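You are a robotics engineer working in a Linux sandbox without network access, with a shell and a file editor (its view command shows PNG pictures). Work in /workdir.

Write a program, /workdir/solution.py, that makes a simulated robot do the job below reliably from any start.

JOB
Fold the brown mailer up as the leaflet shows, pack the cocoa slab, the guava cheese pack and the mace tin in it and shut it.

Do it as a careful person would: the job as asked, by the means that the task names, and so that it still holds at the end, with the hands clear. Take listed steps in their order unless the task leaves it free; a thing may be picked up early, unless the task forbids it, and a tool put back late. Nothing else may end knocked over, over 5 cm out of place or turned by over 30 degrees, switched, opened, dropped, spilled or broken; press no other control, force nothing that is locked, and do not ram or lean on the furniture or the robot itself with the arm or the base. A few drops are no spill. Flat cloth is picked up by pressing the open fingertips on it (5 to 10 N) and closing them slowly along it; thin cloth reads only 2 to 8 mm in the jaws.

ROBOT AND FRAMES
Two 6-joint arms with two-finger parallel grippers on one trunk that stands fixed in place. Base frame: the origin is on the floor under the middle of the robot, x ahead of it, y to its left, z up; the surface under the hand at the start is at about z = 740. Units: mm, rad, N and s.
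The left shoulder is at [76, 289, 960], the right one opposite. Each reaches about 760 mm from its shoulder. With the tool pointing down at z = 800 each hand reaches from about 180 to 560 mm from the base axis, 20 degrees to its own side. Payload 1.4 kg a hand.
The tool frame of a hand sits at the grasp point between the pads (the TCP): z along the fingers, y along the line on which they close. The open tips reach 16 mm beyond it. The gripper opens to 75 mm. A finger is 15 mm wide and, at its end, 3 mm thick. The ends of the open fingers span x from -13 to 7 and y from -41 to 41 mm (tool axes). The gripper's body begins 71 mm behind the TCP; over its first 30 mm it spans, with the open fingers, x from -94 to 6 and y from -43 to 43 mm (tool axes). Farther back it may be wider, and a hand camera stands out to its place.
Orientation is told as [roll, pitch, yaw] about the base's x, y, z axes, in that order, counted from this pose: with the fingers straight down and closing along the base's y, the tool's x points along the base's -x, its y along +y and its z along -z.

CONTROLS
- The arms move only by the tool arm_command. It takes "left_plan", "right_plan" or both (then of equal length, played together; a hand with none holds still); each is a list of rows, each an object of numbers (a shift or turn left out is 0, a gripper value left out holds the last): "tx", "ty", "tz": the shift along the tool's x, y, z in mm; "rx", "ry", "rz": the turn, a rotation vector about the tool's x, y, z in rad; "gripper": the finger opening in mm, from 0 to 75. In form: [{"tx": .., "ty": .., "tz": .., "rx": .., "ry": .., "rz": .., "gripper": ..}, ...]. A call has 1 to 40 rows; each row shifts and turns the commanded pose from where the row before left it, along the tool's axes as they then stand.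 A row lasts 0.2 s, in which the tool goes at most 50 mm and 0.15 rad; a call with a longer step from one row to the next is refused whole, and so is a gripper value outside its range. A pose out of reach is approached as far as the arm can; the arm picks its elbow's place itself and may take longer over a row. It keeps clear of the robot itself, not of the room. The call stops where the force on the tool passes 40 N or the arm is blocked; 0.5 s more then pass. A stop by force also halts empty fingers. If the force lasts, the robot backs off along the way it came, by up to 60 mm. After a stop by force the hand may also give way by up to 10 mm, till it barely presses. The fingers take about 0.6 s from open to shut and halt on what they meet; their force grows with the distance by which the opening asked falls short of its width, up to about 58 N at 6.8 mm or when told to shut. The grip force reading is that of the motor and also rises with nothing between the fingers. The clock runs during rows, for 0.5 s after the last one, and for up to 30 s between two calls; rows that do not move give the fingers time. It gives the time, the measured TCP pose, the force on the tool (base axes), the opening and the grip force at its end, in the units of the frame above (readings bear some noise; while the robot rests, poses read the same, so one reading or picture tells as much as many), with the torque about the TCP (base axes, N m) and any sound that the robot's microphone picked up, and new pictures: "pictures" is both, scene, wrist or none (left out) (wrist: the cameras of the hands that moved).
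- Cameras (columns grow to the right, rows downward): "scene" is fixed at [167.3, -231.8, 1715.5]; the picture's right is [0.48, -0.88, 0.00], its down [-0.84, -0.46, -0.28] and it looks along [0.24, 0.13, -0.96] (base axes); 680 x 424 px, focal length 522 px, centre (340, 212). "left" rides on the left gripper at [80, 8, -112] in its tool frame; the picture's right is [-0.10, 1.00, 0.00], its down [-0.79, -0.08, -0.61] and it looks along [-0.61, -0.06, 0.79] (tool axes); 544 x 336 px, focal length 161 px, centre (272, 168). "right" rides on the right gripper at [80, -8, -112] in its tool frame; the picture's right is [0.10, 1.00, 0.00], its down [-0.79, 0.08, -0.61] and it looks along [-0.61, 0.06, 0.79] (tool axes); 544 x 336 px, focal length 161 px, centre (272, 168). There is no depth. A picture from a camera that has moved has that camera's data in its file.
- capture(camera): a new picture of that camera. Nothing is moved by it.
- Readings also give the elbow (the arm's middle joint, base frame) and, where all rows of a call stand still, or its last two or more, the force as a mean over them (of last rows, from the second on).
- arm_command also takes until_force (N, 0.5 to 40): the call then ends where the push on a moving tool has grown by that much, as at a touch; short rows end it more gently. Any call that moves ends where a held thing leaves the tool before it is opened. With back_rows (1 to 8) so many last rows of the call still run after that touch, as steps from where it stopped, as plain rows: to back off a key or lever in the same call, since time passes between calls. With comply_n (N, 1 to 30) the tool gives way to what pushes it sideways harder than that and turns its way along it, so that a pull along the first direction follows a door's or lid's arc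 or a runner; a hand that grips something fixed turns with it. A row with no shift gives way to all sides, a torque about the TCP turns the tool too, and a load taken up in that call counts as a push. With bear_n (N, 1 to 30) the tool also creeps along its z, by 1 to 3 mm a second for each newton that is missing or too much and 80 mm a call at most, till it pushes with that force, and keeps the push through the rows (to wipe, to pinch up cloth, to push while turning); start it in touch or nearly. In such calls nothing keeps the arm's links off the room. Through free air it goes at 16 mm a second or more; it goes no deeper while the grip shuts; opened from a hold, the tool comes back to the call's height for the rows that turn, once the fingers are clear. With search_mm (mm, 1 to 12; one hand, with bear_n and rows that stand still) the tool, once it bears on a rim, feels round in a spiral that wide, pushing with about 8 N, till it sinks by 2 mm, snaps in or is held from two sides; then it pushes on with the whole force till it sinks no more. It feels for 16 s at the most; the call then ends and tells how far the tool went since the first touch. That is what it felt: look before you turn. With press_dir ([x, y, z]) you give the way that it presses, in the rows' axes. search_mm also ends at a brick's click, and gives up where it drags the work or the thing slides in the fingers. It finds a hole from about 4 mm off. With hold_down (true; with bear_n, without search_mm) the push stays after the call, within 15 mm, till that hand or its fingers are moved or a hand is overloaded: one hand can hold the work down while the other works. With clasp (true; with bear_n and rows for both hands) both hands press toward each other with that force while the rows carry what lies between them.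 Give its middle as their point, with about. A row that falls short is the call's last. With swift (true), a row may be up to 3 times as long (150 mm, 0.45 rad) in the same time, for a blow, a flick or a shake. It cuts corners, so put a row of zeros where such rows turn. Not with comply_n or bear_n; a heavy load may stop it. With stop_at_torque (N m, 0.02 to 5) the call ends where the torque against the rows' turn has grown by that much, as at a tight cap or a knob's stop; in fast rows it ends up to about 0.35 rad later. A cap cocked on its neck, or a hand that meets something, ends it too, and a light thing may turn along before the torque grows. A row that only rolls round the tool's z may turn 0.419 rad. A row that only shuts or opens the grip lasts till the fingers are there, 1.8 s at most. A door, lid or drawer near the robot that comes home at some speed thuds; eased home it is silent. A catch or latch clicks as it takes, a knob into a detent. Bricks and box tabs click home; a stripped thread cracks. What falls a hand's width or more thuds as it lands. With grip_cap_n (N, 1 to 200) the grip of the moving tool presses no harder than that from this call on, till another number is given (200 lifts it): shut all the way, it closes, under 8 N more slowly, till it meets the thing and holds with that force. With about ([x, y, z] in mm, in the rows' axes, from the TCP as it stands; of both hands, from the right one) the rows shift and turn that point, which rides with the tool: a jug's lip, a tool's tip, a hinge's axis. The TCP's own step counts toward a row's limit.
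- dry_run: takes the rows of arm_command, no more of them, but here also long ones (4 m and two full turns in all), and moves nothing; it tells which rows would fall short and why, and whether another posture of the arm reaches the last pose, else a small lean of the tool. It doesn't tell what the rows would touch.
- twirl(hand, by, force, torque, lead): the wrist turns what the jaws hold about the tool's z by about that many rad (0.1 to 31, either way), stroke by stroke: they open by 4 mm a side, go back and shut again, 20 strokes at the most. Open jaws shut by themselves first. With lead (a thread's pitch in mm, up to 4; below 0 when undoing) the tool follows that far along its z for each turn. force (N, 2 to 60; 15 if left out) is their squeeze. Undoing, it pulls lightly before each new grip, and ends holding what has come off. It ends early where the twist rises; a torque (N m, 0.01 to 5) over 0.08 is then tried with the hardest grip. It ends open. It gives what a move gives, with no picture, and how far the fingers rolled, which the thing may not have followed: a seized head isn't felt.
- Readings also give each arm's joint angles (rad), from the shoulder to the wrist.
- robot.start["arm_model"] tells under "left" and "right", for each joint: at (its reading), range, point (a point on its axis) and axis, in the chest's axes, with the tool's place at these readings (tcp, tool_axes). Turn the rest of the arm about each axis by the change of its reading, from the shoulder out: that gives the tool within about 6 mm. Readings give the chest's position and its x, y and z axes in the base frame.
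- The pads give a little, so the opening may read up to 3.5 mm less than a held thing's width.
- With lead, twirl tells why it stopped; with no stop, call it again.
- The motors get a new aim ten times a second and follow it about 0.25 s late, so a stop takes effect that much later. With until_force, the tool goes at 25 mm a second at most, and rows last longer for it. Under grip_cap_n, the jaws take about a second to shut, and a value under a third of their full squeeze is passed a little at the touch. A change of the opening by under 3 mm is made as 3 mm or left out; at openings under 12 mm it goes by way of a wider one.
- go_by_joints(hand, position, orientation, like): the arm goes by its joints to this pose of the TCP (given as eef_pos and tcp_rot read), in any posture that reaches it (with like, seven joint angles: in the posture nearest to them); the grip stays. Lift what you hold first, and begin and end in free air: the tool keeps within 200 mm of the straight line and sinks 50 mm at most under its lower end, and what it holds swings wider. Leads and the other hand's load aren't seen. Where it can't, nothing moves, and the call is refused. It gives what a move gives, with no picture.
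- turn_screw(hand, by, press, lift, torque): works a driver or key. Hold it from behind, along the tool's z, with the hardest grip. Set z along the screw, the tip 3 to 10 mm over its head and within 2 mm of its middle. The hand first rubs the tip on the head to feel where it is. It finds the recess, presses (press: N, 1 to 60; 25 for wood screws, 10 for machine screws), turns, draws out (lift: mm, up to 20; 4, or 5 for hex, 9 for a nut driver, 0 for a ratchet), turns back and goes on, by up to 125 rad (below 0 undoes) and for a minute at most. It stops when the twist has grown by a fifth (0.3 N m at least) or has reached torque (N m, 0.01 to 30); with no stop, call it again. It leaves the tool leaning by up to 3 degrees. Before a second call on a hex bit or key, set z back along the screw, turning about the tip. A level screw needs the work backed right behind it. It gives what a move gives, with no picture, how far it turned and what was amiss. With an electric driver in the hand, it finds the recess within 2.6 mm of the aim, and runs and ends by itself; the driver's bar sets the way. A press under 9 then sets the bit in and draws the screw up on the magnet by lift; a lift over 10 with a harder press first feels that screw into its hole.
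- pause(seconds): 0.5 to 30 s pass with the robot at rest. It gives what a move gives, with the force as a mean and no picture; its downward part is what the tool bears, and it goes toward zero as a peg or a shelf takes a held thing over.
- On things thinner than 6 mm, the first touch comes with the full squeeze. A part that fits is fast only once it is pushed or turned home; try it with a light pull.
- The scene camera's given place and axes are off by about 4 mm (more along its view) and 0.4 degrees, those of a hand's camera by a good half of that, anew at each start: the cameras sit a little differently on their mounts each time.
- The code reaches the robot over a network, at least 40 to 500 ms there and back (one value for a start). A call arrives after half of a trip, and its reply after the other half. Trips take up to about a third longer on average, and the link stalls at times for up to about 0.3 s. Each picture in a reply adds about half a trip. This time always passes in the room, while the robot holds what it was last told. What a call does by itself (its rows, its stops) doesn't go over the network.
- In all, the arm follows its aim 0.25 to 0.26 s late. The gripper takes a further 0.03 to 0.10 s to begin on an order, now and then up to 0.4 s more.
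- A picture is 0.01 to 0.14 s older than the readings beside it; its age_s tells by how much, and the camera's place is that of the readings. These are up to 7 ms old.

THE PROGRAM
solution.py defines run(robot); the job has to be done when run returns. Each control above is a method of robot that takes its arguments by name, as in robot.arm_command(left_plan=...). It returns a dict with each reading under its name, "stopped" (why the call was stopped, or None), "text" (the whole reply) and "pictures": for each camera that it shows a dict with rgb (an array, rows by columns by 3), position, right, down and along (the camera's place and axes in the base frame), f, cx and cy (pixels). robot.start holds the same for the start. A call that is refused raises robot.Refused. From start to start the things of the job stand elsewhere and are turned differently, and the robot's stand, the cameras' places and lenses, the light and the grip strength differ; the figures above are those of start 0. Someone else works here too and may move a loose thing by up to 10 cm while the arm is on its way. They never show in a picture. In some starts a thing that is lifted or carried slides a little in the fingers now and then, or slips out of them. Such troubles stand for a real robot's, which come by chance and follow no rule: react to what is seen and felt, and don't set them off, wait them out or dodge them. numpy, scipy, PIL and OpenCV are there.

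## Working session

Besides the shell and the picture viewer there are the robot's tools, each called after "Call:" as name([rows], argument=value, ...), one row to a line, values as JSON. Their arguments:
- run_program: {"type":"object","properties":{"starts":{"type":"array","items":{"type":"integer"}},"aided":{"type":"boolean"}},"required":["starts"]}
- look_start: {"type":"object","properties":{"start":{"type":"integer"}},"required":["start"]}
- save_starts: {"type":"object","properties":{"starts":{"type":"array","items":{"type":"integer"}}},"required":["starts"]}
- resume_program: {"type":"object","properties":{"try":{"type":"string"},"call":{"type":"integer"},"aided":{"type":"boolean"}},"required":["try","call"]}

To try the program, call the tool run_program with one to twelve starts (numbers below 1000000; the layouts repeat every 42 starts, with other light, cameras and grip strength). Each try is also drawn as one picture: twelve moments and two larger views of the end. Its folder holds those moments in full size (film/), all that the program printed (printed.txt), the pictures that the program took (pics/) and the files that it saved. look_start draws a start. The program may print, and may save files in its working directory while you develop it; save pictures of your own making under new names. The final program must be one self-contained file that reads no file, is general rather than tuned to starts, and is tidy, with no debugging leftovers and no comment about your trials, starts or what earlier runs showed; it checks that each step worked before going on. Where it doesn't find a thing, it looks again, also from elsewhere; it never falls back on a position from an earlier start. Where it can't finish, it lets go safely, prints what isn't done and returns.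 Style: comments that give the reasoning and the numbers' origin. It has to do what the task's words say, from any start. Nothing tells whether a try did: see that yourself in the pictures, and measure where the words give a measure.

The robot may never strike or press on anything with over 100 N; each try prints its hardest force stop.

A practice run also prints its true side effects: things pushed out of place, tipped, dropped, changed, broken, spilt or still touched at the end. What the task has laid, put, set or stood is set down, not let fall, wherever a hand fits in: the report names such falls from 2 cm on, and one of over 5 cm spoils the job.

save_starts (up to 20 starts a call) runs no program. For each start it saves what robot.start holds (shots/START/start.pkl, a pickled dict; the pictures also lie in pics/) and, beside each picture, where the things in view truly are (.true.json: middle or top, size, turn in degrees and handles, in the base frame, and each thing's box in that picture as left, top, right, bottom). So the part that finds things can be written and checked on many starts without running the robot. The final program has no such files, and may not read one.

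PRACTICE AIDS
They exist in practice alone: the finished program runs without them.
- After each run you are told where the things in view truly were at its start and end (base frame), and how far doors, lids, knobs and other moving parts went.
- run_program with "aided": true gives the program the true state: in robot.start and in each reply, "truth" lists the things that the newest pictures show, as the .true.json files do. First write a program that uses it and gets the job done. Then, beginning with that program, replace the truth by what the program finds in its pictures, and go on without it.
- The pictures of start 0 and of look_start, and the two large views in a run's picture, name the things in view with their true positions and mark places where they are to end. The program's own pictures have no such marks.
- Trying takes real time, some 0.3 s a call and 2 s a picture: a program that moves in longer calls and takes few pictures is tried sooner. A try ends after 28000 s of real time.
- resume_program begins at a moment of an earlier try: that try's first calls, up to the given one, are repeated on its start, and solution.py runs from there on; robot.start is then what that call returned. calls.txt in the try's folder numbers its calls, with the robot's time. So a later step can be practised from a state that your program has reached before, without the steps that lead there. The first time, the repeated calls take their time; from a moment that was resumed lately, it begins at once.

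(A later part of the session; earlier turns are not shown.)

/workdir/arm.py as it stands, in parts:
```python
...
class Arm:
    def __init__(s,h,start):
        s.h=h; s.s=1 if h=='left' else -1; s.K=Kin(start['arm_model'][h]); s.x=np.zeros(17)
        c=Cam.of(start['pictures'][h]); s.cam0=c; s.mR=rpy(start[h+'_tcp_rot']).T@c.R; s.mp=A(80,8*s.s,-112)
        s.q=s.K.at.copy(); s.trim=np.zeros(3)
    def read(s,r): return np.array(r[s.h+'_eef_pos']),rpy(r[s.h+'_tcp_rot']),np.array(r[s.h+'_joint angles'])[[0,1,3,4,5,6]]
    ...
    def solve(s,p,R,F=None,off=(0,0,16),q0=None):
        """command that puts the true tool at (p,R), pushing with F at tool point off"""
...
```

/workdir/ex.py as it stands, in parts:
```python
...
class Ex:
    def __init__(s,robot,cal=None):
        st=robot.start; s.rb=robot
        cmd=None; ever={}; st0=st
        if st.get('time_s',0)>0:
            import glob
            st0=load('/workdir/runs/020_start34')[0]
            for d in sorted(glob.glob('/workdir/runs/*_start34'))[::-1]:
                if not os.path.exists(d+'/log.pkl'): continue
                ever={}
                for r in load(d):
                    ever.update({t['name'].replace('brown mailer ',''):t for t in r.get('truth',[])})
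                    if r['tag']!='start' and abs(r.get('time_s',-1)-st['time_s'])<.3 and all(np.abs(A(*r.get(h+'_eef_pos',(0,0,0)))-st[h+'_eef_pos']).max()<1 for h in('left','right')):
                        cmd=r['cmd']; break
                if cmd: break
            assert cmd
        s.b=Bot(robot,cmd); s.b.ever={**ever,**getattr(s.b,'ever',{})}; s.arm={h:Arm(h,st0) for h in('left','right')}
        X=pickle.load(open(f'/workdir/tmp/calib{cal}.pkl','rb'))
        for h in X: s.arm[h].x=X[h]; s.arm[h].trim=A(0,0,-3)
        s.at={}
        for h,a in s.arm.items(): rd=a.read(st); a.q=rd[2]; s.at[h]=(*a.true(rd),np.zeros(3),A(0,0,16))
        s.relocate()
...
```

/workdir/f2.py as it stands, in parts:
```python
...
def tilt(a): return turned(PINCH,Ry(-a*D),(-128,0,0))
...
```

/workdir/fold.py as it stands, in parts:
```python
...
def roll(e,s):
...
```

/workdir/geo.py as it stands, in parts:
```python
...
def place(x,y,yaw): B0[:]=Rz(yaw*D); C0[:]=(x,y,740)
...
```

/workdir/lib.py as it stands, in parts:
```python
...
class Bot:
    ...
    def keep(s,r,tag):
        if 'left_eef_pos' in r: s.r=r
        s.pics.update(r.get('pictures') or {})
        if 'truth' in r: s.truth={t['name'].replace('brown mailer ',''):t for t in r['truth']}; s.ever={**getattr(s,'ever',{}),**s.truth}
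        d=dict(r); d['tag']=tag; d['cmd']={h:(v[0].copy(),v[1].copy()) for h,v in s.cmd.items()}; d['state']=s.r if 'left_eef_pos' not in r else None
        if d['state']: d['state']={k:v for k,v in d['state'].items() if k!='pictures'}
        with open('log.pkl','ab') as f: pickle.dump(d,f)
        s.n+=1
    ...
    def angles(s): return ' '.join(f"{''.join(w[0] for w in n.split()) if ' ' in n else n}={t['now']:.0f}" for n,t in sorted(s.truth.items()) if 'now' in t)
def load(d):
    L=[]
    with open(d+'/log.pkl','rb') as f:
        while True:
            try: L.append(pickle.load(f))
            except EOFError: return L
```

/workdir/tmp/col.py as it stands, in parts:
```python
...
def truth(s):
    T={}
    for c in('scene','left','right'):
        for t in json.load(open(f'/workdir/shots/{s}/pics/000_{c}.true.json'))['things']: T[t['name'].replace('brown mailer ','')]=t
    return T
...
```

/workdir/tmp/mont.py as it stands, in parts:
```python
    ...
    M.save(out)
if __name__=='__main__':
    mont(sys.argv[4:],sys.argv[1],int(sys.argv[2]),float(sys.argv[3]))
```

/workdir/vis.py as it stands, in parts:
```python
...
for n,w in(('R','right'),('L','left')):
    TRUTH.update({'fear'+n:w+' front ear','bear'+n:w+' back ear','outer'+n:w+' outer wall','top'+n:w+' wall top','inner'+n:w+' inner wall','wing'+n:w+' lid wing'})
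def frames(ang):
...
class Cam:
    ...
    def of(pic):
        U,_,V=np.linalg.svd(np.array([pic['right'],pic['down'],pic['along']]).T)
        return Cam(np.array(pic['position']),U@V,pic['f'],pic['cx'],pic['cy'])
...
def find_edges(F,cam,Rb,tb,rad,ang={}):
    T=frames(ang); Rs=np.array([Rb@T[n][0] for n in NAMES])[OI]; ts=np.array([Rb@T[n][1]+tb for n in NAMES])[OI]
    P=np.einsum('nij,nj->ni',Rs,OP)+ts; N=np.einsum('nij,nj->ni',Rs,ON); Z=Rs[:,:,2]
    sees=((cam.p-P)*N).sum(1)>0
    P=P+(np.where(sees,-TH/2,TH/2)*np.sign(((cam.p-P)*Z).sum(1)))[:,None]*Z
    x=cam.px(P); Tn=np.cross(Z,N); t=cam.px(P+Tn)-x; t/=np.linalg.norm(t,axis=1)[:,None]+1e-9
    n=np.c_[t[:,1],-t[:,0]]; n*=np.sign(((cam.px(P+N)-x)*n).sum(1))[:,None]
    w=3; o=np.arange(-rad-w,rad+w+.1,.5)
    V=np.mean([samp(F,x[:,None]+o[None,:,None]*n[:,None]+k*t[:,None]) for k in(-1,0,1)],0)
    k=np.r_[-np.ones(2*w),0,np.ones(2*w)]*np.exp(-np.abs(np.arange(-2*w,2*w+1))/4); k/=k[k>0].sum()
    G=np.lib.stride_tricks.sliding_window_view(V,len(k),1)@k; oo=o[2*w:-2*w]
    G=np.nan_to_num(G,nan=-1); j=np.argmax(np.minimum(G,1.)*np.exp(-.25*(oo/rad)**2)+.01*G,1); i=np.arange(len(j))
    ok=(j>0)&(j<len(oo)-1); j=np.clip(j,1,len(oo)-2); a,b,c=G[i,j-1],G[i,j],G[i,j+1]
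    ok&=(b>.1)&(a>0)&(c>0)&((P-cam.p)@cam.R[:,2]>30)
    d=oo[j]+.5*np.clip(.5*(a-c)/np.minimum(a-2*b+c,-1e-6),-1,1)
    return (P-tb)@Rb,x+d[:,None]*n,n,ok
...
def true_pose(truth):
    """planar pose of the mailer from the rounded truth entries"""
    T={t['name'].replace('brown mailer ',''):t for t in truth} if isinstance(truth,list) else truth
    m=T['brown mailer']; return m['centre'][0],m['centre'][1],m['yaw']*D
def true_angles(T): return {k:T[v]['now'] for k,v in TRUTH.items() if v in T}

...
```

View /workdir/tmp/m.png

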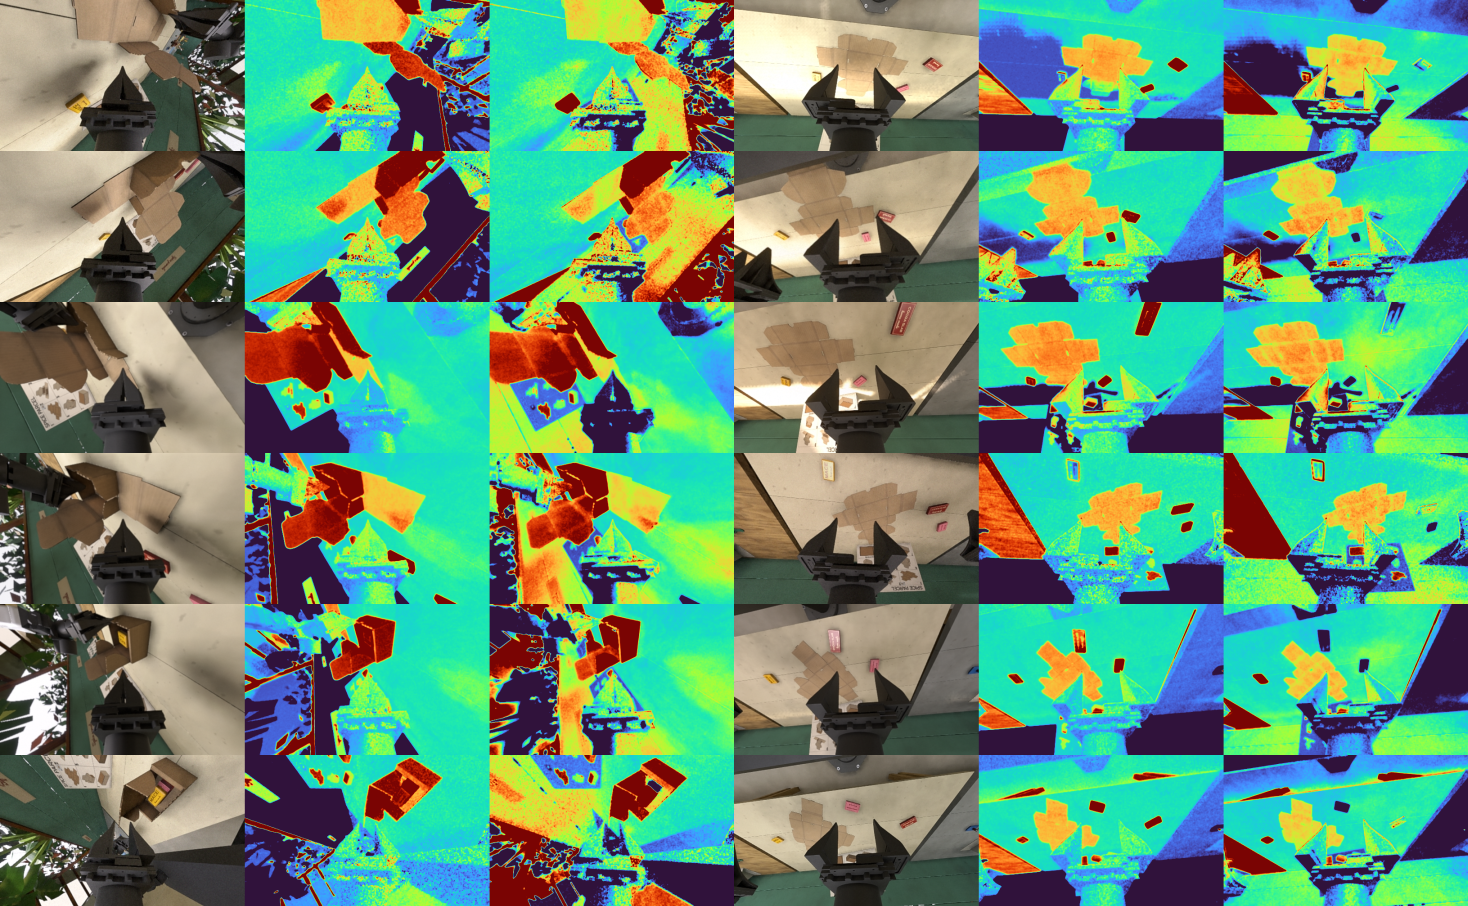

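```bash
mkdir -p /workdir/src && cd /workdir
cat > src/10_base.py <<'E'
"""Fold the die-cut mailer, pack the three goods and shut it.

The two hand cameras do all the seeing: a jointed model of the blank is fitted to their
pictures, which gives its place, the angle of every crease and the errors of the arms.
Card springs back, so each crease is folded well past its mark, looked at and corrected.

Units are mm, N and s; creases and tool attitudes are in degrees.  The mailer's own frame
has its origin on the table under the floor's middle, u to the right, v toward the lid and
z up.  Moves are written for the right hand (side +1) and mirrored for the left (side -1).
"""
from collections import namedtuple
from dataclasses import dataclass, field, replace

import cv2
import numpy as np
from scipy.optimize import least_squares
from scipy.spatial.transform import Rotation

DEG = np.pi / 180
TABLE = 740.0
HAND = {1: 'right', -1: 'left'}


class Failed(Exception):
    """A step that cannot be completed."""


def vec(*values):
    return np.array(values, float)


EX, EY, UP = np.eye(3)


def unit(v):
    return np.asarray(v, float) / np.linalg.norm(v)


def cos(degrees):
    return np.cos(degrees * DEG)


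def sin(degrees):
    return np.sin(degrees * DEG)


def wrap(degrees):
    return (degrees + 180) % 360 - 180


def skew(v):
    return np.array([[0, -v[2], v[1]], [v[2], 0, -v[0]], [-v[1], v[0], 0]])


def rot(rotvec):
    angle = np.sqrt(np.dot(rotvec, rotvec)) + 1e-12
    k = skew(np.asarray(rotvec) / angle)
    return np.eye(3) + np.sin(angle) * k + (1 - np.cos(angle)) * k @ k


def turn(axis, degrees):
    return rot(np.asarray(axis) * degrees * DEG)


def log_rot(matrix):
    return Rotation.from_matrix(matrix).as_rotvec()


def nearest_rotation(matrix):
    u, _, v = np.linalg.svd(matrix)
    return u @ v


E
cat > src/20_model.py <<'E'
# ---------------------------------------------------------------- the mailer

# The die-cut's outline, measured from pictures of the flat blank.  Panels of the right half
# end in '+', those of the left in '-'.  A crease's angle is 0 when flat and 90 when home.
CARD = 2.8
FLOOR_U, FLOOR_V = 83.3, 51.5       # half sizes of the floor
WALL, LID, FLAP = 65.0, 99.5, 58.7  # from each panel's crease to its far edge
EAR_U, WING_U = 79.8, 72.0          # creases of the ears and of the lid's wings
RIM = WALL + CARD / 2               # height of the box


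def die_cut():
    """name: (parent, point on the crease, its axis, outline anticlockwise)"""
    def flip(points):
        return [(-u, v) for u, v in points][::-1]

    def both(points):
        return points + flip(points)

    panels = {
        'floor': (None, (0, 0), (1, 0), both([(83.3, -51.5), (83.3, 51.5)])),
        'front': ('floor', (0, -51.5), (-1, 0),
                  both([(.1, -106.5), (7.5, -109.5), (11, -117.5), (79.8, -117.5), (79.8, -51.5)])),
        'back': ('floor', (0, 51.5), (1, 0), both([(79.8, 51.5), (79.8, 116.5)])),
        'lid': ('back', (0, 116.5), (1, 0), both([(72, 116.5), (72, 216)])),
        'flap': ('lid', (0, 216), (1, 0), both([(68.5, 216), (68.5, 256), (63.5, 268), (53, 274.7)])),
    }
    ear = [(79.8, 55), (127.7, 55.5), (127.7, 99.5), (100, 114), (79.8, 114.5)]
    half = [
        ('front ear', 'front', 79.8, [(u, -v) for u, v in ear][::-1]),
        ('back ear', 'back', 79.8, ear),
        ('outer', 'floor', 83.3, [(83.3, -53), (148.3, -53), (148.3, 53), (83.3, 53)]),
        ('top', 'outer', 148.3, [(148.3, -49), (155, -49), (155, 49), (148.3, 49)]),
        ('inner', 'top', 155, [(155, -49), (219, -45), (219, 45), (155, 49)]),
        ('wing', 'lid', 72, [(72, 118), (90, 124), (105, 134), (118, 147), (128, 160),
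                             (128, 190.3), (72, 207.5)]),
    ]
    for side, mark in (1, '+'), (-1, '-'):
        for name, parent, u, outline in half:
            panels[name + mark] = (parent if parent in panels else parent + mark, (u * side, 0),
                                   (0, -side), outline if side > 0 else flip(outline))
    return panels


def sided(name, side):
    return name + ('+' if side > 0 else '-')


def panel_map():
    """The number of the panel at each mm of the flat blank, -1 beside it."""
    grid = np.full((512, 512), -1, np.int16)
    for k, (*_, outline) in enumerate(PANELS.values()):
        cv2.fillPoly(grid, [np.rint((np.array(outline) + MAP_ORIGIN) * 8).astype(int)], k, shift=3)
    return grid


def rim_samples():
    """Points every 6 mm along all panels' edges, their outward normals and their panels."""
    found = []
    for k, (*_, outline) in enumerate(PANELS.values()):
        for a, b in zip(np.array(outline), np.roll(outline, -1, 0)):
            length = np.linalg.norm(b - a)
            along = (b - a) / length
            found += [(*(a + along * t), 0, along[1], -along[0], 0, k)
                      for t in np.linspace(3, length - 3, int(length // 6)) if length > 9]
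    found = np.array(found)
    return found[:, :3], found[:, 3:6], found[:, 6].astype(int)


def carried_by(name):
    """The panels that move when this crease does."""
    return [name] + [n for child, p in PANELS.items() if p[0] == name for n in carried_by(child)]


PANELS = die_cut()
NAMES = list(PANELS)
MAP_ORIGIN = vec(256, 176)
PANEL_MAP = panel_map()
RIM_POINT, RIM_NORMAL, RIM_PANEL = rim_samples()
CARRIES = {name: np.isin(NAMES, carried_by(name)) for name in NAMES}


@dataclass(frozen=True)
class Mailer:
    """The mailer's frame in the base frame, and its creases."""
    origin: np.ndarray
    axes: np.ndarray
    angles: dict = field(default_factory=lambda: dict.fromkeys(NAMES, 0.0))

    @property
    def yaw(self):
        return np.arctan2(self.axes[1, 0], self.axes[0, 0]) / DEG

    def at(self, x, y, yaw):
        return replace(self, origin=vec(x, y, TABLE), axes=turn(UP, yaw))

    def level(self):
        return self.at(*self.origin[:2], self.yaw)

    def folded(self, angles):
        return replace(self, angles={**self.angles, **angles})

    def frames(self):
        """Rotation and shift of each panel from the flat drawing to the base frame."""
        found = {'floor': (self.axes, self.origin + self.axes[:, 2] * CARD / 2)}
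        for name in NAMES[1:]:
            parent, point, axis, _ = PANELS[name]
            fold, point = turn(vec(*axis, 0), self.angles[name]), vec(*point, 0)
            axes, shift = found[parent]
            found[name] = axes @ fold, shift + axes @ (point - fold @ point)
        return tuple(np.array(part) for part in zip(*found.values()))


def cast(frames, eye, rays):
    """The first panel that each ray meets (-1: none), and after how many ray lengths."""
    axes, shifts = frames
    start = np.einsum('ki,kij->kj', eye - shifts, axes)[:, None]
    along = rays @ axes
    reach = -start[..., 2] / (along[..., 2] + 1e-9)
    cell = np.clip(start[..., :2] + along[..., :2] * reach[..., None] + MAP_ORIGIN + .5, 0, 511).astype(int)
    hit = (PANEL_MAP[cell[..., 1], cell[..., 0]] == np.arange(len(axes))[:, None]) & (reach > 0)
    reach = np.where(hit, reach, np.inf)
    return np.where(hit.any(0), reach.argmin(0), -1), reach.min(0)


E
cat > src/30_vision.py <<'E'
# ---------------------------------------------------------------- seeing the mailer

@dataclass(frozen=True)
class Camera:
    place: np.ndarray
    axes: np.ndarray
    focal: float
    centre: np.ndarray

    def project(self, points):
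        local = (points - self.place) @ self.axes
        return local[..., :2] / np.maximum(local[..., 2:], 1e-3) * self.focal + self.centre

    def rays(self, pixels):
        flat = (pixels - self.centre) / self.focal
        return np.concatenate([flat, np.ones_like(flat[..., :1])], -1) @ self.axes.T

    def on_plane(self, pixels, z):
        rays = self.rays(pixels)
        return self.place + rays * (z - self.place[2]) / np.minimum(rays[..., 2:], -1e-6)


def sample(image, pixels):
    """Interpolated values at a 2-D array of pixels; zeros outside the picture."""
    pixels = np.clip(pixels, -9, 9999).astype('f4')
    return cv2.remap(image, pixels[..., 0], pixels[..., 1], cv2.INTER_LINEAR)


def pixel_grid(rgb, step=1):
    return np.mgrid[:rgb.shape[0]:step, :rgb.shape[1]:step][::-1].transpose(1, 2, 0).astype(float)


def log_colours(rgb):
    """Per pixel: log green, log red/green, log blue/green."""
    logs = np.log(rgb.astype('f4') + 6)
    tint = cv2.GaussianBlur(logs[..., ::2] - logs[..., 1:2], (0, 0), .9)
    return np.dstack([cv2.GaussianBlur(logs[..., 1], (0, 0), .6), tint])


def table_colours(rgb, camera):
    """Samples of the bare table, the brightest thing in the work area, without burnt-out ones."""
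    spots = camera.on_plane(pixel_grid(rgb, 4), TABLE)
    inside = (abs(spots[..., 0] - 410) < 140) & (abs(spots[..., 1]) < 480) & (rgb[::4, ::4].max(-1) < 248)
    colours = log_colours(rgb)[::4, ::4][inside]
    return colours[colours[:, 0] >= np.percentile(colours[:, 0], 65)] if len(colours) else colours


class View:
    """One picture, with its colours counted from the table's, which cancels light and cast."""

    def __init__(self, rgb, camera, table_tint):
        self.rgb, self.camera = rgb, camera
        colours = log_colours(rgb)
        self.light = colours[..., 0] - np.percentile(colours[..., 0], 85)
        self.red, self.blue = (colours[..., 1:] - table_tint).transpose(2, 0, 1).astype('f4')
        # Card is 0.10 redder than the table (more in shade); the table itself varies by 0.03.
        card = np.clip((self.red - .025) / .05, 0, 1)
        # Dark and colourless is a gripper, which may hide card: no evidence either way.
        dark = ((self.light < -.95) & (abs(self.red) < .13)).astype('u1')
        dark = cv2.dilate(cv2.morphologyEx(dark, cv2.MORPH_OPEN, np.ones((5, 5))), np.ones((3, 3)))
        self.known = (1 - dark).astype('f4')
        self.card = card * self.known
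        self.layers = np.dstack([self.light, np.clip(self.red, -.1, .4), self.card, self.known]).astype('f4')


Edges = namedtuple('Edges', 'point panel pixel normal length outline')


def visible_edges(mailer, camera, use):
    """Edge points of the panels marked in use that the camera should see as a line."""
    frames = mailer.frames()
    chosen = use[RIM_PANEL]
    panel = RIM_PANEL[chosen]
    axes = frames[0][panel]
    point = np.einsum('nij,nj->ni', axes, RIM_POINT[chosen]) + frames[1][panel]
    out, face = np.einsum('nij,nj->ni', axes, RIM_NORMAL[chosen]), axes[:, :, 2]
    middle = camera.project(point)
    along = camera.project(point + np.cross(face, out)) - middle
    scale = np.linalg.norm(along, axis=1) + 1e-9
    normal = along[:, ::-1] * (1, -1) / scale[:, None]
    normal *= np.sign(((camera.project(point + out) - middle) * normal).sum(1))[:, None]
    front, _ = cast(frames, camera.place, point - 2 * out - camera.place)
    # Of the cut edge's two rims, the one further out in the picture is the panel's border.
    point = point + face * CARD / 2 * np.sign(((camera.project(point + face) - middle) * normal).sum(1))[:, None]
    pixel, depth = camera.project(point), (point - camera.place) @ camera.axes[:, 2]
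    beyond = camera.rays(pixel + normal * np.maximum(2, 4 * camera.focal / np.maximum(depth, 40))[:, None])
    behind, distance = cast(frames, camera.place, beyond)
    flush = (abs((frames[0][behind, :, 2] * face).sum(1)) > cos(30)) & (behind >= 0)
    hit = camera.place + beyond * np.minimum(distance, 1e4)[:, None]
    flush &= abs(((hit - point) * face).sum(1)) < 6
    keep = (front == panel) & ~flush & (depth > 40) & (abs(pixel - camera.centre) < camera.centre - 3).all(1)
    return Edges(point[keep], panel[keep], pixel[keep], normal[keep],
                 np.minimum(scale[keep] * 6, 4) / 4, behind[keep] < 0)


def edge_evidence(view, edges, reach):
    """Across each edge, for shifts of up to reach pixels: how much it looks like that edge
    (0 to 1), whether the place is in sight, and whether both sides are card."""
    offsets = np.arange(-reach - 4, reach + 5)[:, None]
    line = edges.pixel[:, None] + offsets * edges.normal[:, None]
    aside = (edges.normal[:, ::-1] * (1, -1))[:, None]
    profile = sum(sample(view.layers, line + k * aside) for k in (-1.2, 0, 1.2)) / 3
    windows = np.lib.stride_tricks.sliding_window_view(profile, 9, axis=1)
    step = windows[:, :, :2] @ vec(0, -.15, -.3, -.55, 0, .55, .3, .15, 0)
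    contrast = np.hypot(step[..., 0], 2.5 * step[..., 1])
    inside, outside = windows[:, :, 2, :3].mean(-1), windows[:, :, 2, 6:].mean(-1)
    known = windows[:, :, 3, 1:8].min(-1) > .5
    gate = np.where(edges.outline[:, None], np.clip(1.3 * (inside - outside), 0, 1), .8 * inside * outside)
    return known * gate * contrast / (contrast + .25), known, inside * outside


def agreement(view, mailer, use):
    """Above zero where the picture bears these panels out, below where it denies them."""
    edges = visible_edges(mailer, view.camera, use)
    if not len(edges.panel):
        return 0.0
    evidence, known, all_card = edge_evidence(view, edges, 2)
    best = (evidence * vec(.6, .9, 1, .9, .6)).max(1)
    expected = np.where(edges.outline, .25, .45 - .3 * all_card[:, 2])
    return float((edges.length * known[:, 2] * (best - expected)).sum())


def slide(view, mailer, use, span, swing, step):
    """The best place on a grid of shifts and turns: card inside the outline, none outside."""
    camera = view.camera
    edges = visible_edges(mailer, camera, use)
    point, pixel, normal = (part[edges.outline] for part in (edges.point, edges.pixel, edges.normal))
    if len(point) < 10:
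        return mailer
    thin = slice(None, None, 1 + len(point) // 120)
    depth = ((point - camera.place) @ camera.axes[:, 2])[thin, None]
    margin = normal[thin] * (.8 * step * camera.focal / depth + 1.5)
    probes = np.array([camera.place + camera.rays(pixel[thin] + k * margin) * depth for k in (-1, 1)])
    grid = np.arange(-span, span + 1, step)
    shifts = np.stack(np.meshgrid(grid, grid, [0]), -1).reshape(-1, 1, 3)
    signed = (2 * view.card - 1) * view.known * (view.red < .45)
    best = -np.inf, None, None
    for angle in np.arange(-swing, swing + .1, step * .45):
        inner, outer = (probes - mailer.origin) @ turn(UP, angle).T + mailer.origin
        score = (sample(signed, camera.project(inner + shifts))
                 - sample(signed, camera.project(outer + shifts))).mean(1)
        score -= .04 * ((shifts[:, 0] / span) ** 2).sum(1) + .04 * (angle / swing) ** 2
        if score.max() > best[0]:
            best = score.max(), shifts[score.argmax(), 0], angle
    return replace(mailer, origin=mailer.origin + best[1], axes=turn(UP, best[2]) @ mailer.axes)


Fit = namedtuple('Fit', 'mailer information matched share doubt')


def refine(view, mailer, use, loose, slack, reaches):
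    """Fit the mailer's pose and creases to the picture's edges by robust least squares.
    loose: the spread allowed to each crease; slack: that of its height (mm) and tilt."""
    camera, names = view.camera, list(loose)
    prior = 1 / np.r_[40, 40, slack[0], slack[1], slack[1], 15, [loose[n] for n in names]] ** 2
    total = np.zeros(len(prior))
    for reach in reaches:
        edges = visible_edges(mailer, camera, use)
        if len(edges.panel) < 12:
            return Fit(mailer, np.diag(prior)[:6, :6], 0, 0, loose)
        evidence, known, _ = edge_evidence(view, edges, reach + 1)
        offsets, rows = np.arange(-reach - 1, reach + 2), np.arange(len(evidence))
        peak = (evidence * np.exp(-.3 * (offsets / reach) ** 2))[:, 1:-1].argmax(1) + 1
        before, best, after = (evidence[rows, peak + k] for k in (-1, 0, 1))
        miss = offsets[peak] + np.clip(.5 * (before - after) / np.minimum(before - 2 * best + after, -1e-6), -1, 1)
        weight = edges.length * np.clip((best - .15) / .25, 0, 1) * np.where(edges.outline, 1, .4)
        # How each point moves across its edge in the picture, per mm or degree of each unknown.
        axes, shifts = mailer.frames()
        moves = [np.broadcast_to(a, edges.point.shape) for a in np.eye(3)]
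        moves += [np.cross(a * DEG, edges.point - mailer.origin) for a in np.eye(3)]
        for name in names:
            k, (_, point, axis, _) = NAMES.index(name), PANELS[name]
            arm = edges.point - shifts[k] - axes[k] @ vec(*point, 0)
            moves.append(np.cross(axes[k] @ vec(*axis, 0) * DEG, arm) * CARRIES[name][edges.panel, None])
        slopes = ((camera.project(edges.point + .1 * np.array(moves)) - edges.pixel) * edges.normal).sum(-1).T / .1
        change = np.zeros(len(prior))
        for spread in np.maximum(.8, .6 * reach * .75 ** np.arange(5)):
            trust = weight / (1 + ((miss - slopes @ change) / (1.5 * spread)) ** 2) ** 2 / spread ** 2
            # Neighbouring points share their errors, so eight of them count as one.
            information = slopes.T @ (slopes * trust[:, None]) / 8 + np.diag(prior)
            change = np.linalg.solve(information, slopes.T @ (trust * miss) / 8 - prior * total)
        total += change
        mailer = Mailer(mailer.origin + change[:3], rot(change[3:6] * DEG) @ mailer.axes, mailer.angles)
        mailer = mailer.folded({n: mailer.angles[n] + c for n, c in zip(names, change[6:])})
    matched = (edges.length * edges.outline * (best > .2) * (abs(miss - slopes @ change) < 1.5)).sum()
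    possible = (edges.length * edges.outline * known[:, reach + 1]).sum()
    doubt = dict(zip(names, np.sqrt(np.diag(np.linalg.inv(information)))[6:]))
    return Fit(mailer, information[:6, :6], matched, matched / max(possible, 1), doubt)


def track(view, mailer, loose, ranges, span=24, slack=(2.5, .6)):
    """Find the mailer near where it was.  ranges: {crease: (low, high)} of those just worked."""
    use = ~np.any([CARRIES[n] for n in ranges] + [np.zeros(len(NAMES), bool)], 0)
    steady = {n: s for n, s in loose.items() if use[NAMES.index(n)]}
    if span > 40:
        mailer = slide(view, mailer, use, span, 36, 10)
    mailer = slide(view, mailer, use, 24, 9, 4)
    fit = refine(view, mailer, use, steady, slack, (8, 5, 3))
    mailer = fit.mailer
    for name in sorted(ranges, key=NAMES.index):
        later = [CARRIES[n] for n in ranges if n != name and CARRIES[name][NAMES.index(n)]]
        moving = CARRIES[name] & ~np.any(later + [~CARRIES[name]], 0)
        trials = np.arange(*ranges[name], 1.5 if name in ('back', 'lid') else 3)
        scores = [agreement(view, mailer.folded({name: a}), moving | use) for a in trials]
        mailer = mailer.folded({name: trials[np.argmax(scores)]})
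    return refine(view, mailer, np.ones(len(NAMES), bool), {**loose, **dict.fromkeys(ranges, 12)}, slack, (4, 3, 2))


E
cat > mk.sh <<'E'
#!/bin/bash
cd /workdir; cat src/*.py > main.py
E
chmod +x mk.sh; ./mk.sh
cat > tmp/trk.py <<'E'
import sys,glob,time; sys.path.insert(0,'/workdir')
import main as M
from arm import *
np.set_printoptions(precision=1,suppress=True,linewidth=200)
X=pickle.load(open('/workdir/tmp/calib34.pkl','rb')); st0=load('/workdir/runs/020_start34')[0]
arms={h:Arm(h,st0) for h in X}
for h in X: arms[h].x=X[h]
def nm(k): return k.replace('fear','front ear').replace('bear','back ear').replace('R','+').replace('L','-')
def overlay(view,m,sc=1.5):
    im=cv2.resize(view.rgb,None,fx=sc,fy=sc,interpolation=cv2.INTER_CUBIC); e=M.visible_edges(m,view.camera,np.ones(17,bool))
    for p,o in zip(e.pixel,e.outline): cv2.circle(im,tuple(np.rint(((p+.5)*sc-.5)*8).astype(int)),8,(0,255,255) if o else (255,0,255),-1,cv2.LINE_AA,3)
    return im
def data(runs):
    ever={}
    for run in runs:
        for i,r in enumerate(load(glob.glob(f'/workdir/runs/{run:03d}_start34')[0])):
            T={t['name'].replace('brown mailer ',''):t for t in r.get('truth',[])}; ever.update(T)
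            for h,pic in (r.get('pictures') or {}).items():
                if h=='scene' or 'brown mailer' not in T or T['brown mailer']['tilt']: continue
                rd=r if 'left_eef_pos' in r else r['state']; c=arms[h].cam(arms[h].read(rd))
                yield run,i,h,pic['rgb'],M.Camera(c.p,c.R,c.f,c.c),true_pose(ever),{nm(k):v for k,v in true_angles(ever).items()},{nm(k) for k in true_angles(T)}
if __name__=='__main__':
    tint={}
    for h in X:
        pic=st0['pictures'][h]; c=Cam.of(pic); tint[h]=np.median(M.table_colours(pic['rgb'],M.Camera(c.p,c.R,c.f,c.c)),0)[1:]
    rg=np.random.default_rng(0); ims=[]; only=sys.argv[2:] 
    for run,i,h,rgb,cam,(x,y,a),ang,fresh in data(eval(sys.argv[1])):
        v=M.View(rgb,cam,tint[h]); t0=time.time()
        m0=M.Mailer(0,0).at(x,y,a/D).folded(ang); m=m0.at(x+rg.uniform(-12,12),y+rg.uniform(-12,12),a/D+rg.uniform(-4,4))
        loose={n:4 for n,g in ang.items() if abs(g)>3}; m=m.folded({n:ang[n]+rg.uniform(-3,3) for n in loose})
        ranges={n:(-30,180) for n in only if n in fresh}; m=m.folded(dict.fromkeys(ranges,0))
        f=M.track(v,m,loose,ranges); e=f.mailer.origin-m0.origin
        print(run,i,h[0],e,f'{f.mailer.yaw-m0.yaw:.1f} n={f.matched:.0f} sh={f.share:.2f}',' '.join(f'{n}:{ang[n]:.0f}{f.mailer.angles[n]-ang[n]:+.0f}~{f.doubt[n]:.0f}' for n in (ranges or [n for n in('front','back') if n in loose])),f't={time.time()-t0:.2f}')
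        im=overlay(v,f.mailer); cv2.putText(im,f'{run} {i}',(3,18),0,.6,(255,255,0),2); cv2.imwrite(f'/workdir/tmp/o_{run}_{i}.png',im[...,::-1])
E
python3 tmp/trk.py "[57,60]"
```

```text
57 0 l [-1.7 -1.8  0.2] 0.3 n=83 sh=0.81 front:90+0~2 t=0.04
57 2 l [-3.  -5.1  1.2] -0.0 n=79 sh=0.81 front:89+1~1 t=0.05
57 4 r [-1.4 -2.1 -0.6] 0.1 n=71 sh=0.96 front:89-2~4 t=0.04
57 14 r [-0.3 -0.4  1.6] -0.0 n=80 sh=0.90 front:92-2~4 back:44+1~2 t=0.04
57 15 r [-4.1  3.7  2. ] 0.4 n=74 sh=0.82 front:92+1~4 back:78-1~1 t=0.04
57 22 r [-2.3  0.8  0.4] 0.6 n=104 sh=0.93 front:91+0~1 back:89-1~1 t=0.05
57 23 r [-4.2  1.2  0.4] 0.8 n=85 sh=0.75 front:91+1~1 back:137-0~1 t=0.04
57 24 r [-5.9  2.9 -0.1] 1.1 n=101 sh=0.84 front:91+0~1 back:141-1~1 t=0.05
57 27 r [-0.5 -1.1 -1.4] 0.3 n=119 sh=0.90 front:91+0~1 back:84-1~1 t=0.05
60 0 l [-1.7 -1.6  1.2] 0.1 n=96 sh=0.78 front:90+0~1 back:81-1~1 t=0.05
60 3 r [ 0.1 -0.9  0.7] -0.3 n=117 sh=0.84 front:90+1~1 back:81-1~1 t=0.04
60 4 r [ 0.1 -1.1  0.9] -0.2 n=118 sh=0.85 front:90+2~1 back:81-1~1 t=0.05
60 6 r [-0.8  1.7  0.9] 0.2 n=126 sh=0.76 front:90+3~1 back:81+1~1 t=0.04
60 7 r [-1.2  2.   0.8] 0.1 n=156 sh=0.77 front:90-0~1 back:81+3~0 t=0.05
60 8 r [-0.7  0.8  0.3] 0.3 n=146 sh=0.84 front:90-1~1 back:82-1~0 t=0.04
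60 9 r [-0.5  0.9  1.2] 0.4 n=74 sh=0.92 front:90+1~4 back:61-0~1 t=0.04
60 12 r [-0.1 -2.2 -0.3] 0.4 n=147 sh=0.85 front:90+0~1 back:63-0~1 t=0.04
60 13 r [-0.7 -0.8 -1.3] 0.4 n=162 sh=0.89 front:90-2~1 back:63+0~1 t=0.05
60 14 r [ 0.  -0.8 -0.7] 0.4 n=160 sh=0.88 front:90-1~2 back:63+0~1 t=0.05
60 16 r [-0.6  0.3 -0.2] -0.1 n=136 sh=0.84 front:90-3~2 back:63+0~1 t=0.04
60 17 r [-0.5  0.4 -0.3] 0.2 n=129 sh=0.89 front:90-2~2 back:63+0~1 t=0.05
60 18 r [-0.4  0.7  0.5] 0.4 n=128 sh=0.92 front:90+0~2 back:63+0~1 t=0.05
60 19 r [-2.8  2.2  1.2] 0.9 n=96 sh=0.90 front:90+1~2 back:63+1~1 t=0.05
60 22 r [-0.4 -2.  -0.7] 0.1 n=138 sh=0.86 front:90+2~2 back:63+0~1 t=0.05
60 24 r [-1.  -3.1 -1.3] 0.1 n=130 sh=0.89 front:90-1~2 back:63+0~1 t=0.05
60 25 r [-1.7 -3.1 -0.9] 0.2 n=129 sh=0.88 front:90-0~2 back:63+0~1 t=0.05
60 28 l [-2.6 -0.5 -1.2] 0.3 n=81 sh=0.84 front:90+0~1 back:64-0~1 t=0.05
60 29 r [-1.6  1.5 -0.5] 0.2 n=76 sh=0.84 front:90-2~2 back:64+0~1 t=0.04
60 30 r [-1.   1.  -0.3] 0.2 n=92 sh=0.86 front:90-1~2 back:64-0~1 t=0.04
60 31 r [-1.1  0.4 -0.7] 0.2 n=85 sh=0.82 front:90-1~2 back:64+0~1 t=0.04
60 32 r [-0.6 -0.4  0.1] 0.3 n=96 sh=0.78 front:90-1~1 back:64+0~1 t=0.05
60 33 r [-0.6 -2.7 -0.1] 0.8 n=77 sh=0.73 front:90-1~1 back:64+1~1 t=0.05
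60 34 r [ 0.4 -4.7 -0. ] 0.7 n=68 sh=0.83 front:90+1~4 back:64+2~1 t=0.05
60 35 r [ 0.9 -1.3  0.5] 0.2 n=86 sh=0.84 front:90-1~4 back:64-0~1 t=0.05
60 36 r [ 0.4 -1.   1. ] 0.4 n=93 sh=0.85 front:90+1~4 back:64-0~1 t=0.04
60 37 r [-0.4 -3.9  0.9] 0.8 n=72 sh=0.76 front:90-3~2 back:64+1~1 t=0.04
```

```bash
cd /workdir; python3 tmp/trk.py "[57,60]" "front ear+" "back ear+" | grep "^60" | cut -c1-120 | head -22; python3 tmp/trk.py "[60,64,65,66,69,70,72]" "wing+" "wing-" flap lid | grep -E "^(69|70|72)" | cut -c1-140
```

```text
60 0 l [-1.7 -1.6  1.2] 0.1 n=97 sh=0.79 front ear+:-29+205~3 t=0.23
60 3 r [ 0.1 -1.   0.8] -0.3 n=117 sh=0.84 back ear+:-0+0~1 t=0.23
60 4 r [ 0.1 -1.1  0.9] -0.2 n=117 sh=0.85 back ear+:-0+0~1 t=0.23
60 6 r [-0.8  1.7  1. ] 0.2 n=128 sh=0.78 front ear+:-29-1~12 back ear+:12+0~1 t=0.40
60 7 r [-1.2  2.   0.9] 0.1 n=154 sh=0.76 front ear+:-29+1~2 back ear+:44-0~1 t=0.39
60 8 r [-0.9  1.   0.6] 0.3 n=147 sh=0.84 front ear+:-29+0~1 back ear+:98-1~2 t=0.37
60 9 r [-0.6  0.3  1.2] 0.5 n=74 sh=0.93 front ear+:-29-2~3 back ear+:153-54~12 t=0.33
60 12 r [-0.2 -2.2 -0.2] 0.4 n=147 sh=0.85 front ear+:-29+0~2 back ear+:91-2~3 t=0.44
60 13 r [-0.9 -1.  -1.2] 0.4 n=170 sh=0.90 front ear+:-29+1~2 back ear+:91-19~4 t=0.44
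60 14 r [-0.1 -1.  -0.7] 0.4 n=168 sh=0.89 front ear+:-29+1~2 back ear+:91-19~4 t=0.40
60 16 r [-0.6  0.1 -0.2] -0.1 n=144 sh=0.84 front ear+:18-2~4 back ear+:91-14~4 t=0.39
60 17 r [-0.6  0.5 -0.2] 0.2 n=128 sh=0.89 front ear+:53+1~3 back ear+:91-1~3 t=0.39
60 18 r [-0.4  0.5  0.5] 0.4 n=127 sh=0.92 front ear+:102+3~2 back ear+:91+16~4 t=0.40
60 19 r [-2.8  2.2  1.2] 0.9 n=95 sh=0.90 front ear+:139+2~4 back ear+:91-0~2 t=0.44
60 22 r [-0.3 -2.  -0.8] 0.1 n=137 sh=0.86 front ear+:83+1~3 back ear+:91-1~2 t=0.40
60 24 r [-1.1 -3.1 -1.2] 0.1 n=129 sh=0.89 front ear+:83-6~8 back ear+:91-4~6 t=0.45
60 25 r [-1.7 -3.  -0.8] 0.2 n=127 sh=0.87 front ear+:83-4~9 back ear+:91-4~6 t=0.47
60 28 l [-2.5 -0.5 -1.3] 0.4 n=82 sh=0.85 front ear+:83-6~7 back ear+:91-25~10 t=0.43
60 29 r [-1.3  1.5 -0.6] 0.2 n=79 sh=0.87 front ear+:87-1~3 back ear+:91+9~5 t=0.36
60 30 r [-1.   0.9 -0.3] 0.1 n=94 sh=0.85 front ear+:90+33~12 back ear+:91-14~1 t=0.34
60 31 r [-1.5 -0.  -0.3] 0.3 n=87 sh=0.79 front ear+:90-13~2 back ear+:91-9~2 t=0.37
60 32 r [-0.7 -0.5  0.2] 0.3 n=98 sh=0.75 front ear+:90-3~1 back ear+:91+71~12 t=0.43
69 0 l [1.2 0.  1.8] 0.5 n=103 sh=0.84 wing+:1+0~1 wing-:1+1~7 lid:-0-0~2 t=0.81
69 5 l [0.8 3.2 2.2] -1.0 n=83 sh=0.86 wing+:1-2~3 wing-:1+6~3 flap:-0-4~6 lid:-0+3~3 t=1.08
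69 6 l [-1.4 -3.4  2.5] 0.6 n=53 sh=0.65 wing-:1+26~11 flap:-0-27~12 lid:-0-26~2 t=0.92
69 8 l [ 1.6 -2.  -1.2] 0.2 n=44 sh=0.77 wing+:1-31~12 wing-:1+8~10 flap:-2+2~12 lid:-1-33~9 t=0.99
69 12 l [0.5 4.4 0.1] -0.6 n=12 sh=0.86 wing+:1-4~12 flap:-2+4~12 lid:-1-26~12 t=0.64
69 13 l [-0.9 -2.7  0.7] 0.3 n=51 sh=0.63 wing-:1+23~12 flap:-2-26~12 lid:-1-28~8 t=0.89
69 14 l [-2.  -2.2  1.5] -0.1 n=41 sh=0.81 wing+:1+19~6 lid:-2+35~5 t=0.68
69 15 l [-1.  -3.6 -1.8] -0.5 n=47 sh=0.83 wing+:1-31~12 wing-:1+14~9 flap:-1+172~12 lid:-2-31~9 t=1.06
69 19 r [-2.5  8.8  0. ] 2.0 n=0 sh=0.00 wing+:1-31~12 wing-:1-31~12 flap:-1-29~12 lid:-2-28~12 t=0.56
69 20 r [-1.6  9.2  0.6] -0.7 n=29 sh=0.30 wing+:1+16~11 flap:-1+153~6 lid:-2-31~3 t=0.69
69 21 r [-1.2  1.1  1. ] -0.1 n=59 sh=0.87 wing+:1-16~2 wing-:1-31~12 lid:-2+33~3 t=0.72
69 22 r [ 0.8 -1.  -1.1] 0.1 n=48 sh=0.97 wing+:1+29~12 wing-:1-31~12 flap:-1-17~12 lid:-1-27~12 t=0.84
69 26 l [-0.5  0.9 -0.2] 1.0 n=62 sh=0.70 wing+:1+1~3 wing-:1+1~3 lid:-1-1~3 t=0.65
69 27 r [0.4 0.7 1.6] 0.4 n=107 sh=0.87 wing+:1+0~1 wing-:1-0~3 t=0.38
69 30 r [-1.4  0.6  0.5] -0.0 n=103 sh=0.81 wing+:100-2~2 flap:-1+3~4 lid:1-2~3 t=0.70
69 31 r [ 1.6 -0.3  1.2] 0.3 n=78 sh=0.76 wing+:150-36~4 flap:-1+0~3 lid:-4-2~3 t=0.70
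69 32 r [ 3.7 -1.6  0.9] 1.5 n=70 sh=0.80 wing+:172-53~3 flap:-1+6~4 lid:-10-3~3 t=0.70
69 35 r [ 0.3 -0.7 -0.8] 0.3 n=120 sh=0.98 wing+:96+33~10 wing-:1-0~3 lid:-2+2~3 t=0.77
69 40 r [-2.4 -1.9 -0.4] 0.5 n=91 sh=0.89 wing+:96+26~5 wing-:1-2~3 lid:-1+1~1 t=0.75
69 41 l [-1.6 -0.9  1.9] -0.4 n=88 sh=0.87 wing+:96-2~12 wing-:1+0~1 t=0.42
69 43 l [-1.5 -2.9  0.6] -0.2 n=107 sh=0.89 wing+:96-54~5 wing-:21+1~5 lid:0-2~4 t=0.64
69 44 l [-1.8 -3.6  1. ] -0.2 n=116 sh=0.91 wing+:96+1~3 wing-:21+6~7 lid:0+2~3 t=0.71
69 45 l [ 0.2 -2.7  0.3] -0.3 n=38 sh=0.43 wing+:96+81~8 wing-:21-47~3 flap:-1-14~11 lid:0+60~2 t=0.96
69 46 l [-0.1  1.3  1.7] -0.6 n=76 sh=0.88 wing+:96-1~2 wing-:21-19~7 flap:-1+0~3 lid:-6-0~3 t=0.90
69 49 l [ 0.  -1.7 -0.6] 0.1 n=112 sh=0.93 wing+:96-38~10 wing-:21+4~4 lid:-1+4~3 t=0.77
70 4 r [-1.3 -2.1 -0.3] 0.7 n=94 sh=0.94 wing+:96-3~5 wing-:21-2~3 lid:-1-0~1 t=0.70
70 5 l [-1.9 -1.   1.7] -0.1 n=97 sh=0.85 wing+:96+2~12 wing-:21-10~1 t=0.42
70 6 l [-0.5 -1.8  1. ] 0.7 n=118 sh=0.85 wing+:96-32~8 wing-:34-4~2 t=0.44
70 7 l [-1.6 -2.5  0.1] 0.3 n=117 sh=0.90 wing+:96-46~6 wing-:59-5~2 lid:2-1~2 t=0.72
70 8 l [-0.9 -2.9  0.9] 0.2 n=109 sh=0.87 wing+:96+3~3 wing-:100-6~3 lid:1+1~3 t=0.72
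70 9 l [-1.8 -0.3  1.3] -1.5 n=74 sh=0.72 wing+:96+0~3 wing-:144+2~10 flap:-1+12~6 lid:-3-4~4 t=0.81
70 10 l [-0.1 -2.9  1.9] 2.4 n=79 sh=0.82 wing+:96+1~2 wing-:172-60~3 flap:-1-0~3 lid:-7+1~2 t=0.70
70 13 l [ 1.1 -0.7 -0.2] 0.7 n=125 sh=0.96 wing+:96-50~6 wing-:95-5~5 lid:-2-0~2 t=0.72
70 18 r [-0.3  0.7 -0.2] 0.8 n=93 sh=0.88 wing+:96-4~3 wing-:95-5~5 flap:1+5~2 lid:0+2~1 t=0.80
70 19 r [ 0.5 -1.1  1.8] -1.0 n=150 sh=0.95 wing+:96-2~3 wing-:95-7~8 flap:69+2~2 lid:8-0~2 t=0.83
70 21 r [ 0.3  0.3 -0.4] -0.3 n=132 sh=0.86 wing+:96-0~3 wing-:95-0~5 flap:40+1~2 lid:2+1~2 t=0.81
70 22 r [0.5 1.1 0.1] 0.1 n=70 sh=0.95 wing+:96-1~2 wing-:95+1~5 flap:40+1~2 lid:2-0~3 t=0.72
70 23 r [-1.7  1.   0.6] 0.1 n=66 sh=0.93 wing+:96-2~2 wing-:95-101~12 flap:53-1~2 lid:12+2~2 t=0.79
70 24 r [-0.1  1.5  0.4] -0.0 n=73 sh=0.88 wing+:96-21~3 wing-:95-99~3 flap:108-1~2 lid:12+1~2 t=0.76
70 26 r [-0.8  0.9 -0.9] -0.2 n=44 sh=0.54 wing+:95-26~12 wing-:95-126~11 flap:131-152~6 lid:10+122~1 t=0.82
70 27 r [-0.8  1.3 -1.7] 0.1 n=54 sh=0.52 wing+:95-92~12 wing-:95+42~12 flap:138+39~7 lid:18-40~8 t=1.03
70 28 r [-6.8  0.3  2.9] -0.3 n=76 sh=0.54 wing+:95-80~12 wing-:95+48~11 flap:140+38~7 lid:22-46~7 t=1.03
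70 29 r [-6.7  1.   2.3] -0.4 n=81 sh=0.59 wing+:95-13~2 wing-:95+10~6 flap:138+36~3 lid:25-27~3 t=1.01
70 30 r [-2.2  1.9  1.1] 0.3 n=49 sh=0.44 wing+:95-104~12 wing-:95-2~12 flap:84+88~9 lid:14-34~6 t=1.00
70 31 r [-2.   0.8  0.7] 0.1 n=43 sh=0.37 wing+:95-22~6 wing-:95+37~12 flap:88+89~12 lid:10-24~6 t=0.91
70 33 r [1.7 0.6 0.8] 0.1 n=89 sh=0.97 wing+:95-18~3 wing-:95-99~5 flap:78-2~3 lid:9+0~2 t=0.87
70 35 r [1.5 0.2 1.8] -0.1 n=90 sh=0.98 wing+:95-3~2 wing-:95-100~8 flap:78-1~2 lid:9+2~2 t=0.91
72 0 r [0.1 0.  0.3] -0.3 n=136 sh=0.87 wing+:96-0~3 wing-:95+1~5 flap:40+1~2 lid:2+0~2 t=1.05
72 1 r [0.4 0.4 0.4] 0.1 n=70 sh=0.98 wing+:96-0~2 wing-:95+0~5 flap:40+0~2 lid:2+1~3 t=0.89
72 5 r [-1.6  5.8  1.1] -0.0 n=63 sh=0.92 wing+:96-11~3 wing-:95-103~11 flap:62+2~3 lid:12+4~2 t=0.83
72 8 r [-0.5  3.7 -0.5] -0.1 n=104 sh=0.86 wing+:96-99~3 wing-:95-94~4 flap:116-1~2 lid:20+1~1 t=0.92
72 12 r [-2.4  2.1  0.2] 0.6 n=90 sh=0.85 wing+:95-4~2 wing-:95-25~8 flap:126-8~3 lid:28-1~1 t=0.96
72 14 r [-4.3  2.   0.3] 0.2 n=107 sh=0.86 wing+:95-2~1 wing-:95-88~2 flap:121+0~1 lid:47+1~1 t=0.81
72 16 r [-1.8  0.1  0.3] 0.6 n=73 sh=0.81 wing+:95-6~1 wing-:95-18~6 flap:114-2~2 lid:58-17~2 t=0.95
72 18 r [-2.3 -0.8  1.2] 0.5 n=62 sh=0.71 wing+:95+11~2 wing-:95+29~9 flap:110-80~4 lid:68-28~2 t=0.95
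72 19 r [ 1.1 -0.4 -0.3] -0.7 n=79 sh=0.91 wing+:95+10~2 wing-:95+20~9 flap:104-75~3 lid:71-32~1 t=0.96
72 20 r [-1.4  1.   0.6] 0.5 n=77 sh=0.77 wing+:95-5~1 wing-:95-89~12 flap:105+6~2 lid:68-27~2 t=0.97
72 22 r [-2.2  1.9  1.1] 0.6 n=79 sh=0.83 wing+:95-7~2 wing-:95-125~12 flap:97+77~12 lid:82-48~1 t=1.01
72 23 r [-1.2  1.2 -0.8] 0.0 n=63 sh=0.71 wing+:95-100~11 wing-:95-125~12 flap:91-103~12 lid:89-99~12 t=0.94
72 24 r [-1.5 -0.6  0.2] -0.1 n=76 sh=0.86 wing+:95-10~2 wing-:95-122~12 flap:88+63~2 lid:92-62~1 t=0.79
72 26 r [ 1.7  0.7 -0.1] 0.4 n=81 sh=0.88 wing+:95-18~3 wing-:95-125~12 flap:88+85~3 lid:92-75~2 t=0.89
72 28 r [1.7 0.3 0.4] 0.3 n=80 sh=0.88 wing+:95-19~3 wing-:95-125~12 flap:88+85~3 lid:92-75~2 t=0.88
```

```bash
cd /workdir; python3 tmp/trk.py "[57,60]" "front ear+" "back ear+" >/dev/null; python3 tmp/trk.py "[60,64,65,66,69,70]" "wing+" "wing-" >/dev/null;  python3 tmp/trk.py "[57,60]" "front ear+" "back ear+" >/dev/null; python3 - <<'E'
import cv2,numpy as np
ims=[]
for n,(x,y) in (('60_13',(250,0)),('60_16',(250,0)),('60_29',(330,0)),('69_35',(230,0)),('70_13',(180,0)),('69_40',(250,0))):
    ims.append(cv2.imread(f'/workdir/tmp/o_{n}.png')[y:y+400,x:x+440])
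cv2.imwrite('/workdir/tmp/m.png',np.vstack([np.hstack(ims[:3]),np.hstack(ims[3:])]))
E
```

```text
(no output)
```

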